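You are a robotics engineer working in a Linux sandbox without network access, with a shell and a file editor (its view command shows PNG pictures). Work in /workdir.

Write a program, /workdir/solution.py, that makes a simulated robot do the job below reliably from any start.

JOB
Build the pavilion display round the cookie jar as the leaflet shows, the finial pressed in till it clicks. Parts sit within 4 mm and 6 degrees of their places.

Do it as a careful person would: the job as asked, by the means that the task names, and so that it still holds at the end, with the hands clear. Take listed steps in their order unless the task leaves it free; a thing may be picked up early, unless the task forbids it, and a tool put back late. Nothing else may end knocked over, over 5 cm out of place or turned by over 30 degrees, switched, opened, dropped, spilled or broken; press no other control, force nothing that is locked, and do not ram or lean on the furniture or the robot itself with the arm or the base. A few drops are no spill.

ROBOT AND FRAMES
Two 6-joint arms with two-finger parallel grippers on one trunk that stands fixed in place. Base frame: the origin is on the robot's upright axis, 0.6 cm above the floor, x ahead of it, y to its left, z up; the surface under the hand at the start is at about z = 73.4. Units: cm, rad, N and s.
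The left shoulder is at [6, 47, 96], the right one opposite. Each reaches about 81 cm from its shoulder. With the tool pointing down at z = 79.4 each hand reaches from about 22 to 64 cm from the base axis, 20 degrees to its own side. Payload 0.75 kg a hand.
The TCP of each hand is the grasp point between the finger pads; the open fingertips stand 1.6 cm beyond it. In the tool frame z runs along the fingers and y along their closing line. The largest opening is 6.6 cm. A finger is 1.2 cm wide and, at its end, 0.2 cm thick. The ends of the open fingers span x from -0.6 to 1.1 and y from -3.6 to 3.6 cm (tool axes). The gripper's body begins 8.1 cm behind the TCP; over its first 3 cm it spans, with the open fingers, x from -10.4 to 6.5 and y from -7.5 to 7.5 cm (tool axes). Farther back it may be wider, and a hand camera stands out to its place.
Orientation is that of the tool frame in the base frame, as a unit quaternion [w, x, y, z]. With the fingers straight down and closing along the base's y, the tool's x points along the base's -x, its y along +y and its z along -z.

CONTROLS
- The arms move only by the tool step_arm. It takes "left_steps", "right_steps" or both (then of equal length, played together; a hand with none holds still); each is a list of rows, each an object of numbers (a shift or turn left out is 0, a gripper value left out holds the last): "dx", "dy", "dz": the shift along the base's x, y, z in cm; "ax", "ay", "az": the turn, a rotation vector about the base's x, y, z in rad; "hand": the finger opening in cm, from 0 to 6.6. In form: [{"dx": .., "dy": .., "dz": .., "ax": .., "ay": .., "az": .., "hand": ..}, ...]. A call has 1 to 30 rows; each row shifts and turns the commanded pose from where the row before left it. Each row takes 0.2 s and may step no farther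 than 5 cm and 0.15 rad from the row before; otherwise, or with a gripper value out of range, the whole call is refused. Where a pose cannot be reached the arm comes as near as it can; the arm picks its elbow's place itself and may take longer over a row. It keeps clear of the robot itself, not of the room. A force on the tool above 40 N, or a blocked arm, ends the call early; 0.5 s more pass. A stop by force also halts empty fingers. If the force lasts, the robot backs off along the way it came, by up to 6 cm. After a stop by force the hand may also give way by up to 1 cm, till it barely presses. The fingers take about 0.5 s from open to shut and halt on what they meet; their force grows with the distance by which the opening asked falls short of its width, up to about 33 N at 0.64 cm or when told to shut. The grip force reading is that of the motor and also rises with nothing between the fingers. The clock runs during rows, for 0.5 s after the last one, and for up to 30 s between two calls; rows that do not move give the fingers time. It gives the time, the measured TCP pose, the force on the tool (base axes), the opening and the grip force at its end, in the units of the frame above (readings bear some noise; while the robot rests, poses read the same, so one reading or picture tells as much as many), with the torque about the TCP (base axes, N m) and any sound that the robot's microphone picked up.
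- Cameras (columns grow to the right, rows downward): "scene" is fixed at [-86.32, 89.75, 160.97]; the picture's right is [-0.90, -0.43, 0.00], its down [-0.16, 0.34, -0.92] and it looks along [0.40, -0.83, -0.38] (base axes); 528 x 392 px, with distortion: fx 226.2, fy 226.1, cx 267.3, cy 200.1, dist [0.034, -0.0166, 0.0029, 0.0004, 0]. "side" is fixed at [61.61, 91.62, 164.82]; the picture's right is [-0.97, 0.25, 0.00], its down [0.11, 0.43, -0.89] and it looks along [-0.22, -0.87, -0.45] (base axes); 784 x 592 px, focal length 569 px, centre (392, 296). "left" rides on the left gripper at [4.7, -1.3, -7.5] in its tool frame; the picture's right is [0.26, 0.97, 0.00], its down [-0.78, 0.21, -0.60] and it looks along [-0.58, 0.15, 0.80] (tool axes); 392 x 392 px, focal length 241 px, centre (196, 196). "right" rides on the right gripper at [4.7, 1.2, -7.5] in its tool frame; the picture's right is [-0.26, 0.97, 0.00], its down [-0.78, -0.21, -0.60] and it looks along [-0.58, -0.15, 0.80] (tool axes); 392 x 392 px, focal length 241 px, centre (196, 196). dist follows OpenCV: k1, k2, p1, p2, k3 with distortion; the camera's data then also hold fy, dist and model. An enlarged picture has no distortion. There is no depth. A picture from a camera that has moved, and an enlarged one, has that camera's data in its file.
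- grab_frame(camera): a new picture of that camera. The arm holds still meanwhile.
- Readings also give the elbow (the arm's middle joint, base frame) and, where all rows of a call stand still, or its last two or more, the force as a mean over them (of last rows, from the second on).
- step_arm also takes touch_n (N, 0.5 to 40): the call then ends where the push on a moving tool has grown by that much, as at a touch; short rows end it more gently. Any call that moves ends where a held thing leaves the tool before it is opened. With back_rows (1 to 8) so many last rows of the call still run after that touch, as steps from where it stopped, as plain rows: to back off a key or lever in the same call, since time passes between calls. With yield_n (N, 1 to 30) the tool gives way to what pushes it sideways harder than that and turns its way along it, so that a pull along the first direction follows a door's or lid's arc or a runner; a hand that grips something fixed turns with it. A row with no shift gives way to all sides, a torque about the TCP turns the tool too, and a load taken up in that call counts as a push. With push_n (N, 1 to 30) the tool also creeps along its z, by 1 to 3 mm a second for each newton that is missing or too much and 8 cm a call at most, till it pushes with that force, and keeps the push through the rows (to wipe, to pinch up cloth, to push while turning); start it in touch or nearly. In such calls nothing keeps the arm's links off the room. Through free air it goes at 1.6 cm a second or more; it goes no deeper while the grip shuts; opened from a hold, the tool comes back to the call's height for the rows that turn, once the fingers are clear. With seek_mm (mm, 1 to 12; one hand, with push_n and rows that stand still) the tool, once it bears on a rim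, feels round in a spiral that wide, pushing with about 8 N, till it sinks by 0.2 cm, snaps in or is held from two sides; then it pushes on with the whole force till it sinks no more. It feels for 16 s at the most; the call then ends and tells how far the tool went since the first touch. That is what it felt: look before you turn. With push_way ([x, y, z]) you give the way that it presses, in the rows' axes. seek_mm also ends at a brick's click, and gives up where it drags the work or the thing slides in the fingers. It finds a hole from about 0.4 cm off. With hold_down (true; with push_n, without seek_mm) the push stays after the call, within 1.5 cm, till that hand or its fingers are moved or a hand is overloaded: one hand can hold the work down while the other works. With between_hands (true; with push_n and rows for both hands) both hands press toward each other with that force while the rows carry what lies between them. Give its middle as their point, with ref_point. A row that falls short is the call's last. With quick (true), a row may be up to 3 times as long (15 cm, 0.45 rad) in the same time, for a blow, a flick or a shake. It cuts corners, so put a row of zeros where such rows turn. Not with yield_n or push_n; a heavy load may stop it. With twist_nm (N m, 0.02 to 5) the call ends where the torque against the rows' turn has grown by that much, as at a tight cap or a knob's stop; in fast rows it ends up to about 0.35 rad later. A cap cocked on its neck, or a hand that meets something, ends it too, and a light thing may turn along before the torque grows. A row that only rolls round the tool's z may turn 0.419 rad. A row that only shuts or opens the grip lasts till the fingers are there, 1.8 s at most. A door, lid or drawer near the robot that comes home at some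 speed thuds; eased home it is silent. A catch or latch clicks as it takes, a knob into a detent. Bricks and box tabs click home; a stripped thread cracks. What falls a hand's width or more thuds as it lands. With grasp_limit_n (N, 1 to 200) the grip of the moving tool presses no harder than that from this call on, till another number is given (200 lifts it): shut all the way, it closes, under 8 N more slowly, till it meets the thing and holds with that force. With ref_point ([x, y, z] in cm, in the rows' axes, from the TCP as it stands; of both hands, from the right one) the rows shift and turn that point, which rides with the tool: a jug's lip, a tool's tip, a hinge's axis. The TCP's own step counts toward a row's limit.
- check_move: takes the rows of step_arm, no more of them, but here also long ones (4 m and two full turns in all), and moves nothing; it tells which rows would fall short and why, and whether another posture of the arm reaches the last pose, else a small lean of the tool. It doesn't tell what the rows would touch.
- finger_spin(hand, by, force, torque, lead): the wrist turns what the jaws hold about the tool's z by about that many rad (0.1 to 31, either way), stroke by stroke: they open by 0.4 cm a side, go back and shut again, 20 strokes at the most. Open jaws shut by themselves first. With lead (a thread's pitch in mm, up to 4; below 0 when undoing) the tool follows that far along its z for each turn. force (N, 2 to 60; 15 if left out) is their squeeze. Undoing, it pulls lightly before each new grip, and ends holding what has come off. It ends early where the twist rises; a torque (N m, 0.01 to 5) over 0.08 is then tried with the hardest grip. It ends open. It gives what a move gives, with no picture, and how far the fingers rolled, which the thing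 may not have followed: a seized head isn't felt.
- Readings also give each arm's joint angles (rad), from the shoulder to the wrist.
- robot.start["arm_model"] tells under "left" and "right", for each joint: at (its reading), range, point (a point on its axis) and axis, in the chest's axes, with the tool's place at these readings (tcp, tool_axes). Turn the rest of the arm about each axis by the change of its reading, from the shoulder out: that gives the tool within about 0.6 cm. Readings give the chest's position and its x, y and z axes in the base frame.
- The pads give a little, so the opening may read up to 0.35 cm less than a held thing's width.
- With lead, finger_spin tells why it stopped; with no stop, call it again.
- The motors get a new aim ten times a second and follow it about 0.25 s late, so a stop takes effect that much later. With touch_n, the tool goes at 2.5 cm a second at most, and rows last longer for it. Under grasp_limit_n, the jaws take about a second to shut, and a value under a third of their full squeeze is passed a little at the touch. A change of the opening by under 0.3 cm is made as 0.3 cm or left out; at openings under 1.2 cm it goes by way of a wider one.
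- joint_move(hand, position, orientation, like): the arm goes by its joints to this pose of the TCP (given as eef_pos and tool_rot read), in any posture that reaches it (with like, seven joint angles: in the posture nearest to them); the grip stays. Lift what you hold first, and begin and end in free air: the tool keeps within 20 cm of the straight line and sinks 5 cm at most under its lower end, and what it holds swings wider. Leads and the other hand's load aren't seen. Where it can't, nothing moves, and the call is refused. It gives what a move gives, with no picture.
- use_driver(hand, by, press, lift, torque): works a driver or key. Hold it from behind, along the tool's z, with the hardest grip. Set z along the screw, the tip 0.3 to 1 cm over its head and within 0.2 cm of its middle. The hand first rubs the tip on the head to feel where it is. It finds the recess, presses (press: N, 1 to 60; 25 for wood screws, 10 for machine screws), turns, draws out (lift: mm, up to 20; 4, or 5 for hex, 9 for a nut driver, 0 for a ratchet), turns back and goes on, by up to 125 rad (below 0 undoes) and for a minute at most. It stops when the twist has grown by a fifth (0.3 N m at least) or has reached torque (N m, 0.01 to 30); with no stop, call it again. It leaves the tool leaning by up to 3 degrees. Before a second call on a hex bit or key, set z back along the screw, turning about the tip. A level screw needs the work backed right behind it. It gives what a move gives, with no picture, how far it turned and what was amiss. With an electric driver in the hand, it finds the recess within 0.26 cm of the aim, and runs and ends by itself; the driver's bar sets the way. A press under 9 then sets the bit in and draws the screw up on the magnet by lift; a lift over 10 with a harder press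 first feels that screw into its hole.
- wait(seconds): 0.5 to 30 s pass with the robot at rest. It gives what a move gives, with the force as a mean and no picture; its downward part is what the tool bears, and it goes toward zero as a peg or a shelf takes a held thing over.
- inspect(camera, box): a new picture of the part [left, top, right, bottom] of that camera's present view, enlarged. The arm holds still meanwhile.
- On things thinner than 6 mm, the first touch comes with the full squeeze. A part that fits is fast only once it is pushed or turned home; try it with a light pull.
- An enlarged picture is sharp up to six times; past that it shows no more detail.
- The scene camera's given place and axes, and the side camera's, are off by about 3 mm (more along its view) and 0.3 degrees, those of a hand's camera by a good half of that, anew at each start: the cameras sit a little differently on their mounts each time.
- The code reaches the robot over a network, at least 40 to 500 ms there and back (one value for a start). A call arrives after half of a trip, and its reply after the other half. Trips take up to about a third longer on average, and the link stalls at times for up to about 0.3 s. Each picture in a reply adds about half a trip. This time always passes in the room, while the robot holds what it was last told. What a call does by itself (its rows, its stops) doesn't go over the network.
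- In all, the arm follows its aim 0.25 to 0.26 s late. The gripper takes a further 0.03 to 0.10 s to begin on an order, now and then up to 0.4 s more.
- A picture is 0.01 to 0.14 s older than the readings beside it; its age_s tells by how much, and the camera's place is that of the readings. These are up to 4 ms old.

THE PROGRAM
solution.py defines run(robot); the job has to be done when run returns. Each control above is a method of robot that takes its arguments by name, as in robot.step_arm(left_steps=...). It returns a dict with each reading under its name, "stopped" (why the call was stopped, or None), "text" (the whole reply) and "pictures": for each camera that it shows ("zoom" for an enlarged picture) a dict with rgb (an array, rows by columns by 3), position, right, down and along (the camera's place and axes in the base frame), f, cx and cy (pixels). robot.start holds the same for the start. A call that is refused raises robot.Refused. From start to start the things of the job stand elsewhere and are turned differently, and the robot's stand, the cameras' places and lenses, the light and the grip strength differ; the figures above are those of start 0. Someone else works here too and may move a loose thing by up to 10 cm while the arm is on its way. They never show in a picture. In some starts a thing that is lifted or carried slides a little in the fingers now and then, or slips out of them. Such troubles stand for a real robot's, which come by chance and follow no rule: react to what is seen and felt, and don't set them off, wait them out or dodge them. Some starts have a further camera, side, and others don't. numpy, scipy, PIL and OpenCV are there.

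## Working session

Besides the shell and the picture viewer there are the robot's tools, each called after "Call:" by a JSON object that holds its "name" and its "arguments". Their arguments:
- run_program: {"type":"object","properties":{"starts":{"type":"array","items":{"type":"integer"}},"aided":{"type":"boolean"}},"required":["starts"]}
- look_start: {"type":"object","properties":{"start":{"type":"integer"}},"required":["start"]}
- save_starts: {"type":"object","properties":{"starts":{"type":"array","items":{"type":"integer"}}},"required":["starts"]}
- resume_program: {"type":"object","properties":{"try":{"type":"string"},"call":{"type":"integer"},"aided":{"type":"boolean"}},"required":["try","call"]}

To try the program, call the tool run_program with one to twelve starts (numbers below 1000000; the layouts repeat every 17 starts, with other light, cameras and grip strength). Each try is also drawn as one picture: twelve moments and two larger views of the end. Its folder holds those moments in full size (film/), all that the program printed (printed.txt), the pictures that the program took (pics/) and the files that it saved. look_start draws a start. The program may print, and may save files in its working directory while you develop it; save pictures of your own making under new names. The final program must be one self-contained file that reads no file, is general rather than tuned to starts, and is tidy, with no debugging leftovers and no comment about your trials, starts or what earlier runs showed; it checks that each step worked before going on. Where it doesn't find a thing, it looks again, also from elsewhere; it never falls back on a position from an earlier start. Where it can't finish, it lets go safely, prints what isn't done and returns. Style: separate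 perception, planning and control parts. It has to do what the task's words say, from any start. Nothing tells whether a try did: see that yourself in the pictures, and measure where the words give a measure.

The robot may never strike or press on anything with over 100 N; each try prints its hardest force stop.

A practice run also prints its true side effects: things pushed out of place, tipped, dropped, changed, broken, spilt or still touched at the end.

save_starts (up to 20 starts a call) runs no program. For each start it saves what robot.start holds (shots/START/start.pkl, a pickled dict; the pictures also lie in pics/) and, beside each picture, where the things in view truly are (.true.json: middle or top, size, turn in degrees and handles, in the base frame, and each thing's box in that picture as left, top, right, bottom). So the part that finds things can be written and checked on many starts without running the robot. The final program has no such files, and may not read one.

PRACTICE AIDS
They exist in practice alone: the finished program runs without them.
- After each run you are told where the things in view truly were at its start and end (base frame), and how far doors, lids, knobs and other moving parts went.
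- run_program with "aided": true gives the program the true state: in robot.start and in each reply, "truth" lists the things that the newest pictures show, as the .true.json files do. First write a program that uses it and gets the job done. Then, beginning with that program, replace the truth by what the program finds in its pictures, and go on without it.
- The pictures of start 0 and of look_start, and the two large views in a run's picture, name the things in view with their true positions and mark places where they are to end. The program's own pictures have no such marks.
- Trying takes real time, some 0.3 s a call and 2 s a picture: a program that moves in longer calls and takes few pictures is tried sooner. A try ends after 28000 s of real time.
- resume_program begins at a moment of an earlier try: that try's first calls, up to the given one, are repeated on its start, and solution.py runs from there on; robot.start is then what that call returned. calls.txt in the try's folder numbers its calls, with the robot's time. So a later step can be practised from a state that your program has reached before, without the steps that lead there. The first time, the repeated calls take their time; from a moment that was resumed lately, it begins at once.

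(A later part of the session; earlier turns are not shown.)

View /workdir/start0/pics/000_side.png

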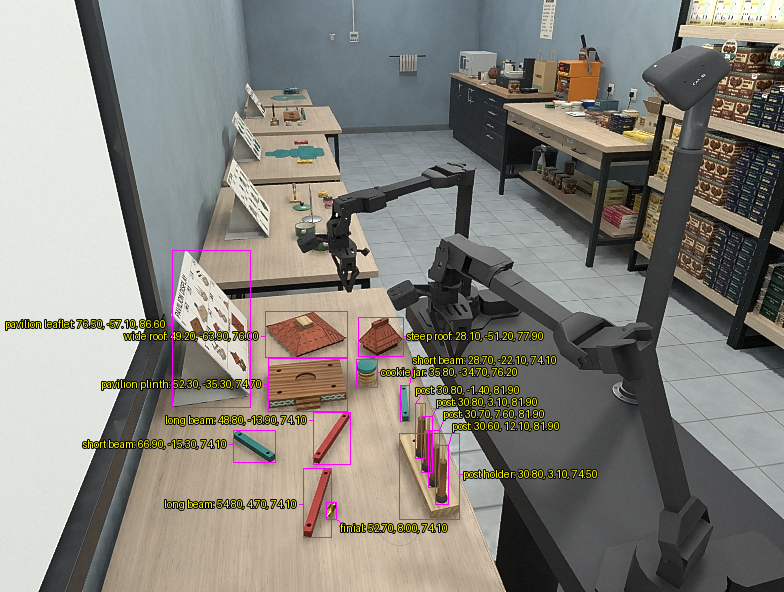

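```bash
cd /workdir; cat dev/t7.py dev/ed.py dev/mont.py dev/layouts.py; ls runs/010_start0 runs/009_start2 runs/009_start2/* | head -80; ls pics shots/0 shots/0/pics
```

```text
from lib import *
def errs(world,truth):
    o=[]
    for p in world.parts:
        if not p.known: o.append(p.kind.name+' LOST');continue
        c=[true_pose(t) for t in truth if kind_of(t) is p.kind]
        if not c: o.append(p.kind.name+' ?');continue
        T=min(c,key=lambda T:norm(T[:3,3]-p.world[:3,3]));T=p.kind.nearest_copy(T,p.world);e=twist_to(T,p.world)
        o.append(f"{p.kind.name[:6]} {e[0]:.2f},{e[1]:.2f},{e[2]:.2f}/{np.degrees(norm(e[3:])):.0f}")
    return '; '.join(o)
if __name__=='__main__':
  ims=[];F=[]
  _l=World.learn
  def learn(s,f,c,fit): F.append(fit);L.append(f"{getattr(getattr(f,'kind',0),'name','fing')[:5]}{fit.support*100:.0f}");_l(s,f,c,fit)
  World.learn=learn
  for f in sorted(glob.glob(f'../runs/{sys.argv[1]}/log.pkl')):
    D=pickle.load(open(f,'rb'));world=new_world(D['start']);print(f)
    class R:
        def grab_frame(s,camera): return {'pictures':{camera:e}}
    v=Vision(R(),world);done=set()
    for e in D['log']:
        t=time.time();F.clear();L=[]
        for h,q in zip(world.hands,e['q']): world.move(h,q)
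        h=world.hands[e['h']=='right'];pic=v.shoot(h)
        if h not in done and v.find_fingers(pic): done.add(h)
        v.review(pic);ims.append(draw(pic,F,1.5))
        print(' ',e['h'][0],f'{time.time()-t:.1f}s',' '.join(L),'| lost',[p.kind.name[:5] for p in world.parts if p.parent is None])
    print(errs(world,D['start']['truth']+sum([e['truth'] for e in D['log']],[])));print(world.level,[np.degrees(h.offsets).round(1) for h in world.hands])
  tile(ims[:9],3,'../pics/m.png')
import glob
def sub(a,b,n=1):
    hits=[f for f in glob.glob('/workdir/src/*.py') if a in open(f).read()]
    assert len(hits)==1,(len(hits),a[:70])
    s=open(hits[0]).read();assert s.count(a)==n,(s.count(a),a[:70]);open(hits[0],'w').write(s.replace(a,b))
def between(a,z,b):
    "replace from the start of a up to (not including) z"
    hits=[f for f in glob.glob('/workdir/src/*.py') if a in open(f).read()]
    assert len(hits)==1,(len(hits),a[:70])
    s=open(hits[0]).read();assert s.count(a)==1,a;i=s.index(a);j=s.index(z,i+1) if z else len(s);open(hits[0],'w').write(s[:i]+b+s[j:])
import sys,cv2,numpy as np,argparse,os
p=argparse.ArgumentParser();p.add_argument('out');p.add_argument('files',nargs='+');p.add_argument('-c',type=int,default=3);p.add_argument('-s',type=float,default=1);p.add_argument('-r',action='store_true')
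a=p.parse_args()
ims=[]
for f in a.files:
    im=cv2.imread(f)
    if a.r: im=im[::-1,::-1].copy()
    im=cv2.resize(im,None,fx=a.s,fy=a.s,interpolation=cv2.INTER_CUBIC if a.s>1 else cv2.INTER_AREA)
    cv2.putText(im,os.path.basename(f)[:-4],(3,14),0,0.45,(0,255,255),1)
    ims.append(im)
h=max(i.shape[0] for i in ims);w=max(i.shape[1] for i in ims)
ims=[cv2.copyMakeBorder(i,0,h-i.shape[0],0,w-i.shape[1],0) for i in ims]
while len(ims)%a.c: ims.append(ims[0]*0)
cv2.imwrite(a.out,np.vstack([np.hstack(ims[i:i+a.c]) for i in range(0,len(ims),a.c)]))
import json,glob,pickle,numpy as np,cv2
def things(s):
    seen={}
    for f in glob.glob(f'shots/{s}/pics/*.true.json'):
        for t in json.load(open(f))['things']:
            seen[(t['name'],tuple(t['centre']))]=t
    return sorted(seen.values(),key=lambda t:t['name'])
if __name__=='__main__':
  ims=[]
  for s in range(17):
    d=pickle.load(open(f'shots/{s}/start.pkl','rb'))
    print('==',s,'L',d['left_eef_pos'],'R',d['right_eef_pos'],'chest',d['chest position'],d['arm_model']['left']['point'][1],{k:(v['position'].tolist(),v['f']) for k,v in d['pictures'].items() if k in('side','scene')})
    im=np.full((400,520,3),255,np.uint8)
    P=lambda x,y:(int(260-y*3),int(380-x*3.0))
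    out=[]
    for t in things(s):
        if t['name']!='post': out.append(f"{t['name'].replace('pavilion ','')} {t['centre'][0]},{t['centre'][1]} y{t['yaw']:.0f}")
        if t['name']=='pavilion plinth': out.append(f"z{t['foot_top_z'][0]}")
        a=np.radians(t['yaw']);sx,sy=t['size'][:2]
        c=[(t['centre'][0]+np.cos(a)*u*sx/2-np.sin(a)*v*sy/2,t['centre'][1]+np.sin(a)*u*sx/2+np.cos(a)*v*sy/2) for u,v in((1,1),(1,-1),(-1,-1),(-1,1))]
        cv2.polylines(im,[np.array([P(*p) for p in c])],True,(0,0,200),1)
        cv2.putText(im,t['name'].split()[-1][:3] if t['name']!='post' else '',P(*t['centre'][:2]),0,0.35,(0,0,0))
    for sy in(47,-47):
        cv2.circle(im,P(6,sy),4,(200,0,0),-1);cv2.circle(im,P(6,sy),int(60*3),(200,0,0),1)
    cv2.putText(im,str(s),(5,20),0,0.7,(0,0,0))
    print('  ','; '.join(out))
    ims.append(im[90:])
  ims+= [ims[0]*0]*3
  cv2.imwrite('pics/layouts.png',np.vstack([np.hstack(ims[i*4:i*4+4]) for i in range(5)]))
  sz={}
  for s in range(17):
    for t in things(s): sz.setdefault(t['name'],set()).add((tuple(t['size']),t['tilt']))
  print(sz)
runs/009_start2/calls.txt
runs/009_start2/film.png
runs/009_start2/id.pkl
runs/009_start2/out.txt
runs/009_start2/printed.txt
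runs/009_start2/solution.py

runs/009_start2:
calls.txt
film
film.png
id.pkl
out.txt
pics
printed.txt
solution.py

runs/009_start2/film:
00_0s.png
01_21s.png
02_41s.png
03_62s.png
04_82s.png
05_102s.png
06_121s.png
07_150s.png
08_187s.png
09_232s.png
10_287s.png
11_344s.png

runs/009_start2/pics:
000_left.json
000_left.png
000_right.json
000_right.png
000_scene.json
000_scene.png
000_side.json
000_side.png
361_right.json
361_right.png
373_right.json
373_right.png

runs/010_start0:
calls.txt
film
film.png
log.pkl
out.txt
pics
printed.txt
solution.py
pics:
a1.png
a2.png
a3.png
a4.png
a5.png
a6.png
layouts.png
m.png
m2.png

shots/0:
pics
start.pkl

shots/0/pics:
000_left.json
000_left.png
000_left.true.json
000_right.json
000_right.png
000_right.true.json
000_scene.json
000_scene.png
000_scene.true.json
000_side.json
000_side.png
000_side.true.json
```

View /workdir/pics/layouts.png

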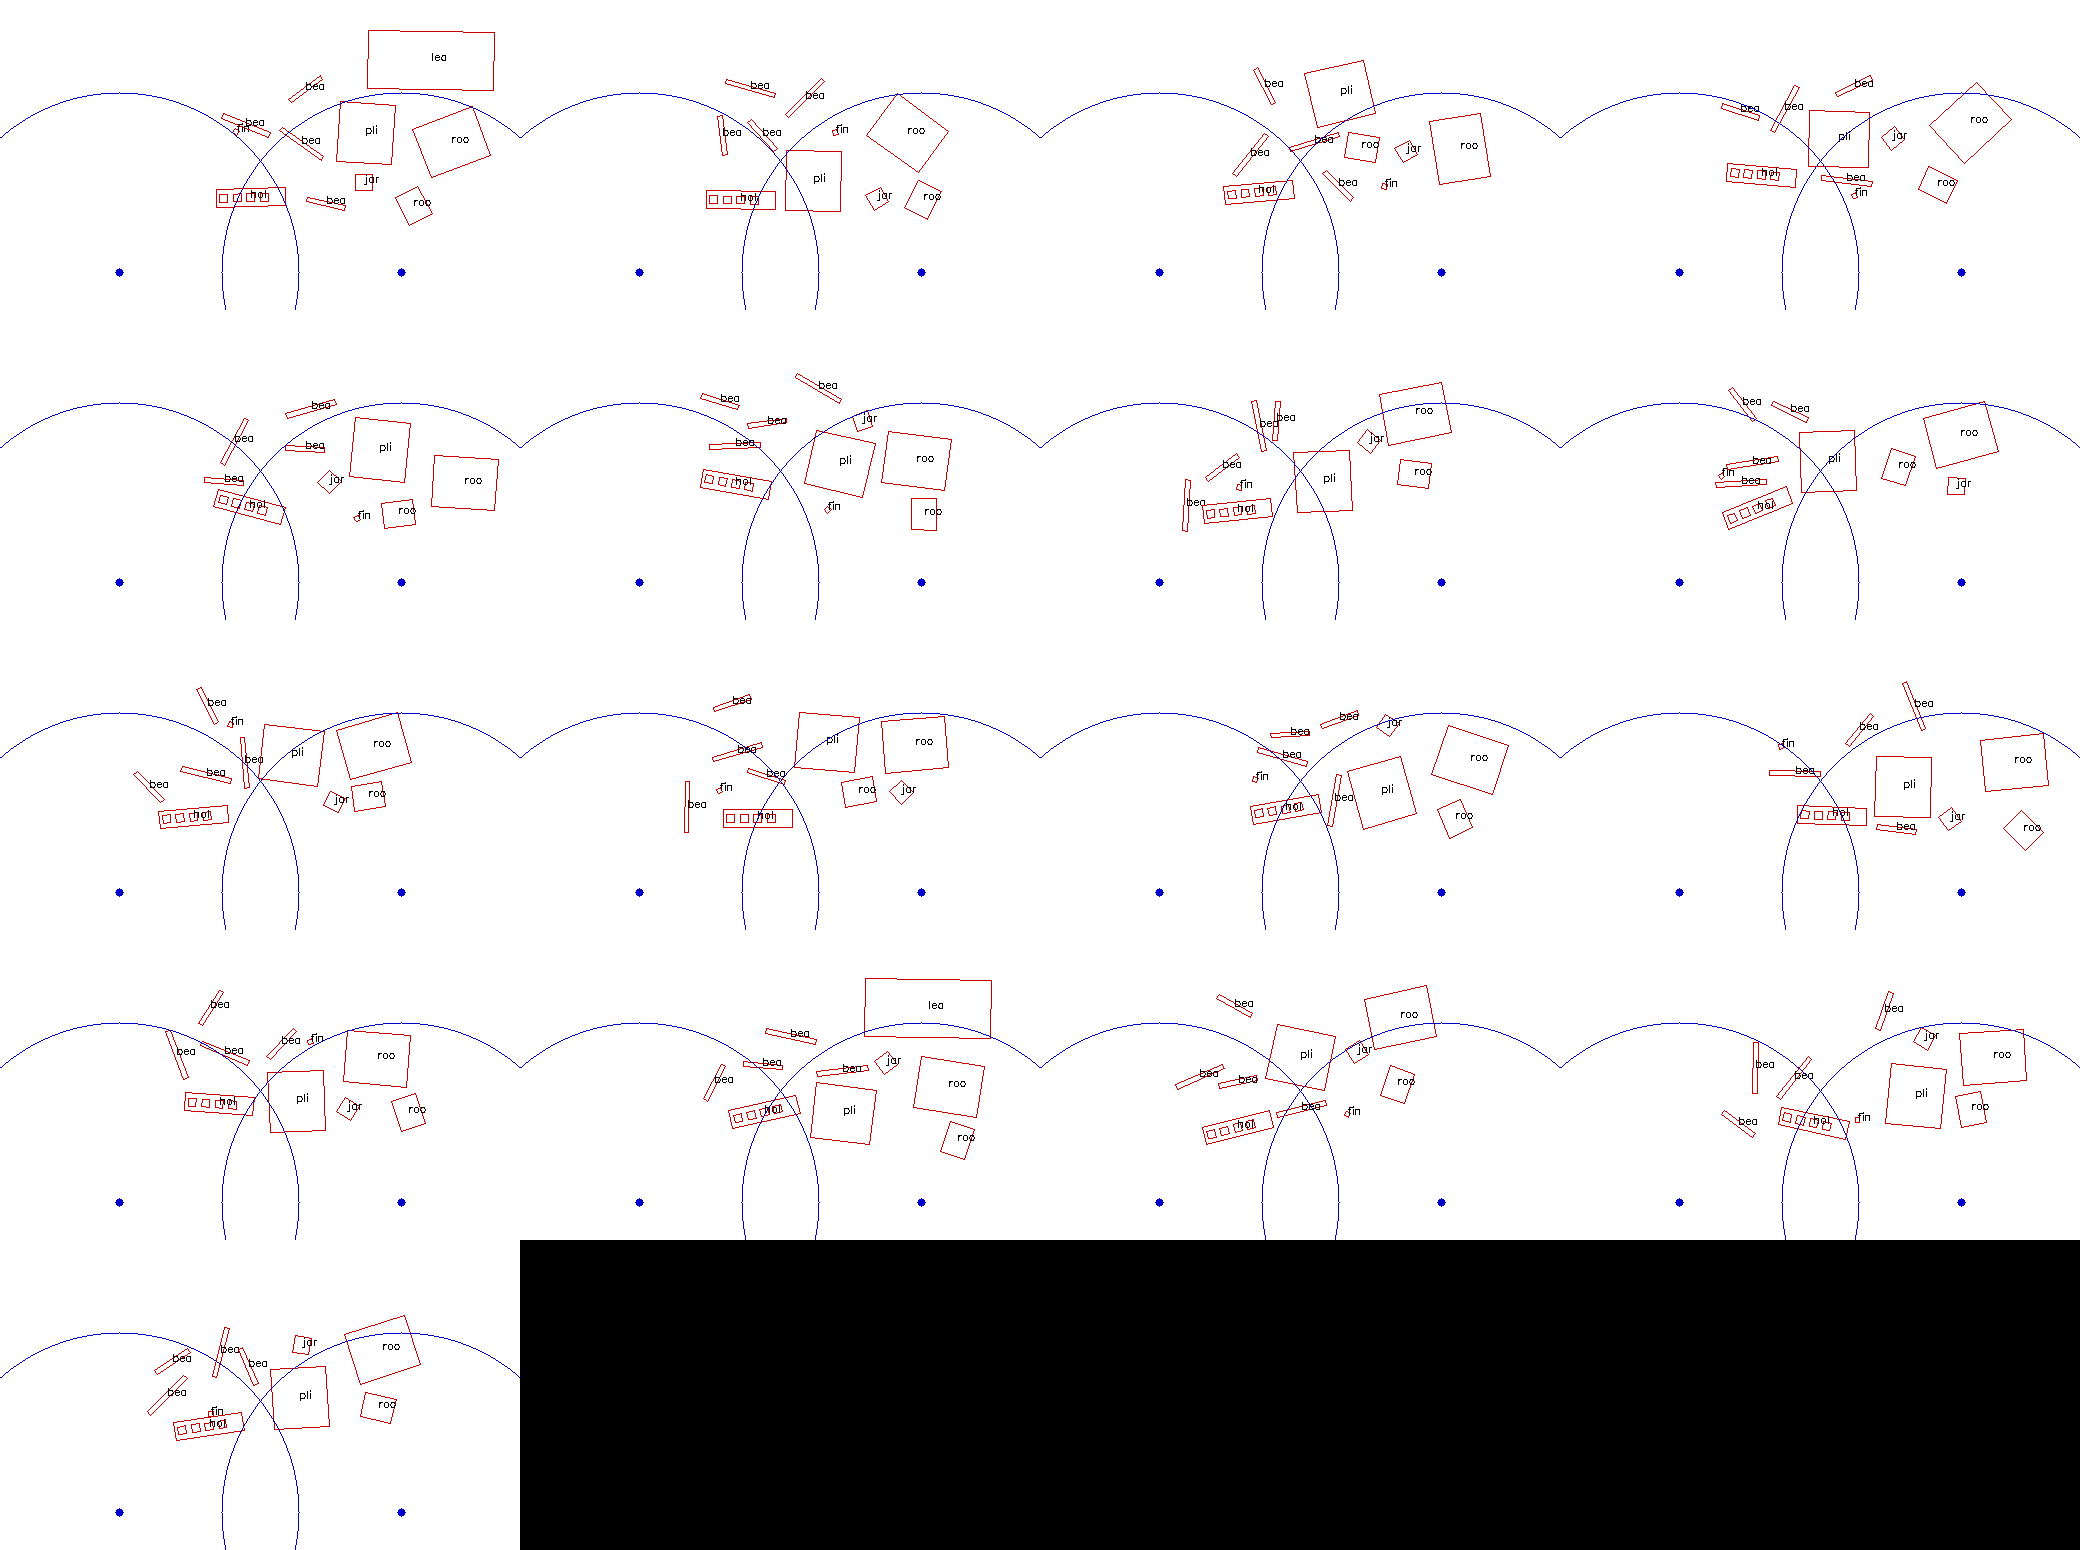

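```bash
cd /workdir && python dev/layouts.py | cut -c1-420 | grep -v '^=='; cat runs/010_start5/out.txt | head -40
```

```text
   cookie jar 35.8,-34.7 y-91; finial 52.7,8.0 y-125; long beam 48.8,-13.9 y-125; long beam 54.8,4.7 y68; leaflet 76.5,-57.1 y-91; plinth 52.3,-35.3 y176; z73.3; post holder 30.8,3.1 y-89; short beam 28.7,-22.1 y-103; short beam 66.9,-15.3 y127; steep roof 28.1,-51.2 y-152; wide roof 49.2,-63.9 y111
   cookie jar 30.4,-32.4 y-59; finial 52.5,-18.4 y107; long beam 64.0,-8.4 y-45; long beam 67.2,9.9 y74; plinth 36.3,-11.2 y-1; z73.9; post holder 30.0,13.1 y-91; short beam 51.6,5.8 y-138; short beam 51.5,19.2 y7; steep roof 30.1,-47.7 y153; wide roof 52.2,-42.6 y54
   cookie jar 46.2,-35.4 y-149; finial 34.5,-28.2 y166; long beam 49.3,-4.8 y107; long beam 45.0,16.4 y141; plinth 65.4,-13.4 y103; z74.5; post holder 32.6,13.7 y-85; short beam 67.9,11.8 y-153; short beam 34.8,-12.8 y45; steep roof 47.5,-20.6 y82; wide roof 47.1,-53.4 y-171
   cookie jar 50.5,-24.2 y38; finial 31.4,-11.5 y-71; long beam 36.4,-8.9 y83; long beam 60.3,11.8 y-29; plinth 50.3,-6.2 y-91; z74.4; post holder 38.3,19.5 y-95; short beam 67.9,-11.4 y-65; short beam 59.4,26.5 y-108; steep roof 35.0,-39.2 y-115; wide roof 55.8,-50.2 y-47
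   cookie jar 39.3,-23.2 y-134; finial 27.1,-32.4 y-62; long beam 52.8,8.5 y-29; long beam 63.7,-17.0 y106; plinth 50.0,-39.9 y-6; z73.6; post holder 31.0,3.5 y-105; short beam 50.4,-15.1 y87; short beam 39.5,12.0 y-94; steep roof 28.7,-46.2 y-83; wide roof 39.0,-68.2 y86
   cookie jar 59.6,-27.5 y-161; finial 30.1,-15.9 y137; long beam 51.4,14.9 y92; long beam 70.5,-12.8 y60; plinth 45.4,-19.9 y77; z74.8; post holder 38.6,14.7 y-100; short beam 58.9,4.3 y98; short beam 66.1,20.0 y73; steep roof 28.6,-48.0 y179; wide roof 46.3,-45.5 y83
   cookie jar 52.8,-23.0 y50; finial 37.5,20.3 y-98; long beam 58.0,13.6 y-169; long beam 31.5,37.9 y-3; plinth 39.5,-7.7 y3; z73.3; post holder 29.6,20.8 y-84; short beam 44.1,25.8 y-52; short beam 59.7,7.9 y-4; steep roof 42.0,-38.2 y82; wide roof 62.1,-38.4 y101
   cookie jar 37.9,-45.5 y88; finial 41.4,32.8 y-55; long beam 38.9,26.2 y93; long beam 45.6,22.5 y-81; plinth 46.1,-2.7 y-178; z74.4; post holder 30.6,20.8 y-68; short beam 62.7,9.9 y65; short beam 65.1,25.9 y38; steep roof 44.3,-26.1 y162; wide roof 55.0,-46.9 y105
   cookie jar 36.0,-24.7 y65; finial 61.8,9.7 y160; long beam 49.1,5.1 y-175; long beam 45.0,17.9 y-104; plinth 51.6,-10.4 y83; z73.1; post holder 31.0,22.1 y-85; short beam 40.9,37.0 y44; short beam 68.1,17.4 y27; steep roof 37.8,-36.1 y98; wide roof 54.6,-37.9 y-74
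   cookie jar 39.2,-40.5 y-137; finial 39.9,20.1 y-62; long beam 34.3,31.0 y-1; long beam 52.6,14.2 y107; plinth 55.8,-15.6 y85; z73.6; post holder 30.6,7.4 y-90; short beam 44.5,4.5 y72; short beam 68.9,15.9 y-71; steep roof 39.3,-26.3 y-80; wide roof 55.1,-45.0 y95
   cookie jar 61.5,-29.3 y-35; finial 43.4,14.9 y165; long beam 36.5,-11.5 y-10; long beam 51.0,5.8 y-106; plinth 39.1,-27.3 y-164; z73.9; post holder 33.6,4.8 y-80; short beam 58.5,3.2 y93; short beam 63.4,-13.2 y110; steep roof 30.4,-51.7 y24; wide roof 50.0,-56.8 y71
   cookie jar 30.2,-43.4 y-53; finial 54.6,12.9 y-159; long beam 68.0,-31.4 y22; long beam 45.5,8.3 y-92; plinth 40.9,-27.7 y179; z73.6; post holder 31.4,-4.0 y-92; short beam 26.9,-25.5 y83; short beam 60.1,-13.2 y141; steep roof 26.4,-67.9 y-135; wide roof 49.1,-64.8 y96
   cookie jar 36.9,-29.3 y-33; finial 59.4,-16.8 y110; long beam 55.6,11.7 y67; long beam 55.1,27.7 y-159; plinth 39.4,-12.2 y2; z74.4; post holder 38.6,13.6 y-94; short beam 70.7,16.4 y148; short beam 58.7,-7.3 y137; steep roof 35.9,-49.4 y18; wide roof 53.8,-39.0 y85
   cookie jar 52.3,-35.4 y-141; long beam 49.6,-20.8 y-83; long beam 61.2,-3.6 y-103; leaflet 70.5,-49.4 y-91; plinth 35.4,-21.1 y83; z74.7; post holder 36.0,5.2 y-77; short beam 45.8,21.8 y-27; short beam 51.4,5.7 y-95; steep roof 26.5,-59.1 y162; wide roof 44.4,-56.3 y-99
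   cookie jar 55.9,-19.1 y123; finial 35.1,-15.9 y-26; long beam 37.0,-0.5 y103; long beam 47.8,33.4 y114; plinth 54.1,-0.3 y-102; z74.7; post holder 30.8,20.7 y-76; short beam 46.0,20.6 y102; short beam 71.3,21.7 y-120; steep roof 45.1,-32.4 y-19; wide roof 67.4,-33.5 y-78
   cookie jar 60.4,-34.9 y-120; finial 33.3,-12.5 y-178; long beam 50.8,21.5 y-2; long beam 47.3,8.6 y-38; plinth 41.3,-31.9 y174; z73.8; post holder 32.3,2.1 y-102; short beam 32.0,27.2 y-127; short beam 69.6,-21.5 y161; steep roof 36.8,-50.4 y-169; wide roof 54.2,-57.8 y-86
   cookie jar 61.6,-14.0 y-99; finial 38.6,16.4 y-87; long beam 59.2,13.1 y166; long beam 44.9,30.9 y135; plinth 44.0,-13.3 y4; z74.7; post holder 34.5,17.0 y-82; short beam 56.2,29.2 y-57; short beam 54.5,3.9 y23; steep roof 40.7,-39.4 y-103; wide roof 60.1,-40.9 y108
{'cookie jar': {((5.5, 5.5, 5.7), 0)}, 'finial': {((1.6, 1.6, 4.4), 90)}, 'long beam': {((17.0, 1.6, 1.6), 0)}, 'pavilion leaflet': {((42.0, 19.3, 26.5), 0)}, 'pavilion plinth': {((20.0, 18.4, 2.8), 0)}, 'post': {((2.6, 2.6, 15.5), 0)}, 'post holder': {((23.0, 6.0, 2.4), 0)}, 'short beam': {((13.0, 1.6, 1.6), 0)}, 'steep roof': {((10.4, 8.4, 9.1), 0)}, 'wide roof': {((21.2, 17.2, 5.4), 0)}}
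nan 42 -5
nan 44 10
== 60 0.5
3.3 0 [ 0.06 -0.01 -0.39] [-0.24  0.22  0.06] [ 0.12 -2.1   0.36 -0.16 -0.53  0.25] [9.8 8.5 1.8]
2.7 0 [ 0.03  0.04 -0.08] [-0.03  0.26  0.08] [ 0.18 -2.37  0.75 -0.43 -0.83  0.5 ] [10.6  8.7  2.6]
2.1 0.4 [ 0.03 -0.03 -0.28] [ 0.17 -0.13 -0.11] [-0.06 -0.3   0.05 -0.33 -0.    0.23] [1.2 3.  4.3]
1.6 0.4 [ 0.07 -0.14 -0.2 ] [-0.4  -0.1  -0.04] [-0.02 -0.39 -0.14  0.07  0.09 -0.19] [2.  1.9 2.7]
1.2 0.2 [ 0.01 -0.06 -0.08] [-0.29  0.44 -0.06] [ 0.18 -2.01  0.69 -0.09 -0.85  0.33] [9.  6.9 2.9]
0.9 0.2 [-0.02  0.01 -0.16] [-0.03  0.31 -0.15] [ 0.2  -2.22  0.84 -0.28 -1.05  0.25] [7.8 7.2 2.4]
0.7 0 [-0.01  0.08 -0.66] [-0.13  0.16  0.06] [ 0.14 -2.69  0.45 -0.2  -0.41  0.1 ] [11.9  9.9  2.2]
0.7 0 [-0.21  0.1  -0.42] [-0.39  0.46  0.33] [-0.03 -3.   -0.61 -0.03 -0.04  0.13] [ 1.   0.9 -5. ]
0.7 0 [-0.1   0.14  0.01] [-0.16  0.16  0.14] [-0.27 -3.18 -0.2  -0.16 -0.57  0.2 ] [-0.1 -0.7 -6. ]
0.7 0 [0.12 0.03 0.3 ] [ 0.19 -0.21 -0.03] [-0.21 -3.14  0.56 -0.19 -0.73  0.27] [11.9 11.7  0.3]
0.4 0 [ 0.06 -0.17 -0.24] [ 0.11  0.1  -0.37] [-0.04 -0.31  0.04 -0.19 -0.29 -0.05] [0.3 0.7 3.7]
0.1 0 [ 0.05 -0.06 -0.19] [-0.05  0.04 -0.18] [ 0.16 -0.44 -0.64 -0.08 -0.11 -0.32] [-8.6 -8.  -1. ]
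-0.2 0 [-0.03  0.05 -0.03] [-0.04 -0.06  0.17] [ 0.1  -0.45  0.1  -0.05 -0.02 -0.22] [2.2 2.1 4. ]
-0.5 0 [-0.12  0.06 -0.24] [-0.07  0.24  0.23] [ 0.05 -0.46 -0.05 -0.27  0.01  0.34] [-1.6 -1.7  1.6]
-0.1 0 [-0.03 -0.03 -0.19] [-0.36  0.26 -0.2 ] [-0.01 -1.98 -0.27 -0.09 -0.31  0.11] [-3.4 -4.1 -3.7]
0.3 0 [-0.12 -0.01 -0.39] [-0.45  0.64 -0.07] [-0.06 -2.42 -0.26 -0.01 -0.46 -0.11] [ 3.8  3.5 -1.5]
0.7 0 [-0.1   0.01 -0.63] [-0.46  0.46  0.18] [-0.12 -2.89 -0.72 -0.05  0.19  0.01] [ 3.4  2.4 -4.7]
1.1 0 [ 0.01  0.05 -0.01] [-0.2   0.06  0.07] [-0.18 -3.1  -0.33  0.01 -0.17  0.09] [-0.4 -0.6 -5. ]
== 60 0.5
3.3 0 [-0.    0.08 -0.73] [-0.8   0.66  0.08] [-0.2  -2.69  0.74 -0.03 -0.75  0.23] [10.6 10.5  2.1]
2.7 0 [-0.06  0.06 -0.71] [-0.34  0.46 -0.14] [-0.3  -3.27  0.54  0.05 -0.58 -0.09] [12.9 12.4  1.4]
2.1 0.4 [ 0.11  0.05 -0.16] [ 0.17 -0.   -0.16] [-0.24 -0.6  -0.41  0.08 -0.32 -0.28] [-12.1 -10.2  -2.8]
1.6 0.4 [ 0.11 -0.02  0.1 ] [-0.16 -0.16  0.19] [-0.19 -1.81  0.5  -0.03 -0.51  0.02] [7.1 6.6 2.8]
1.2 0.2 [-0.08 -0.1  -0.65] [-0.46  0.44  0.2 ] [ 0.13 -2.13 -0.02 -0.17 -0.27  0.34] [10.3  8.6  2.5]
0.9 0.2 [ 0.03  0.02 -0.13] [-0.1   0.13  0.12] [ 0.17 -2.35 -0.32 -0.29 -0.36  0.56] [ 0.2 -1.1 -3.9]
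0.7 0 [ 0.1   0.15 -0.2 ] [ 0.04 -0.02 -0.35] [ 0.07 -2.84  0.59 -0.05 -0.35 -0.  ] [11.7 10.2  0.1]
0.7 0 [-0.15  0.06 -0.4 ] [-0.19  0.43  0.08] [-0.2  -3.09  0.39 -0.04 -0.34 -0.11] [12.2 12.4  0.2]
0.7 0 [0.1  0.04 0.14] [ 0.06 -0.01  0.06] [-0.13 -3.23 -0.01 -0.28 -0.62  0.13] [ 0.4  2.1 -5.1]
0.7 0 [0.19 0.06 0.28] [ 0.31 -0.44 -0.02] [ 0.17 -3.19  0.47 -0.21 -0.44  0.15] [13.7 12.2  1.3]
0.4 0 [-0.09 -0.03 -0.24] [-0.16 -0.01 -0.09] [ 0.07 -0.32 -0.02  0.08 -0.12 -0.19] [2.1 1.1 4.2]
0.1 0 [-0.12  0.04 -0.39] [-0.33  0.54 -0.13] [-0.2  -0.74 -0.33  0.05 -0.52 -0.35] [-9.2 -8.3 -0.8]
-0.2 0 [ 0.04 -0.03 -0.3 ] [-0.31  0.14  0.33] [-0.13 -2.    0.18 -0.2  -0.49  0.11] [8.5 9.1 2.7]
-0.5 0 [ 0.07 -0.02 -0.07] [-0.02 -0.11  0.22] [ 0.17 -2.06  0.11 -0.23 -0.25  0.41] [9.2 7.4 1.9]
-0.1 0 [-0.09 -0.01 -0.46] [-0.28  0.37 -0.3 ] [ 0.07 -2.4  -0.65 -0.06  0.08 -0.08] [-1.9 -2.8 -4.8]
0.3 0 [-0.05  0.09 -0.42] [-0.39  0.33  0.2 ] [-0.2  -2.9  -0.45  0.1  -0.07  0.04] [-1.9 -0.3 -5.5]
0.7 0 [-0.04  0.06 -0.18] [-0.24  0.39  0.04] [-0.24 -3.27 -0.06 -0.04 -0.39  0.17] [ 0.  -0.6 -6.8]
1.1 0 [-0.01 -0.15  0.12] [-0.12  0.15 -0.26] [-0.17 -3.15 -0.42 -0.08 -0.3   0.03] [ 1.3  1.1 -4.3]
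```

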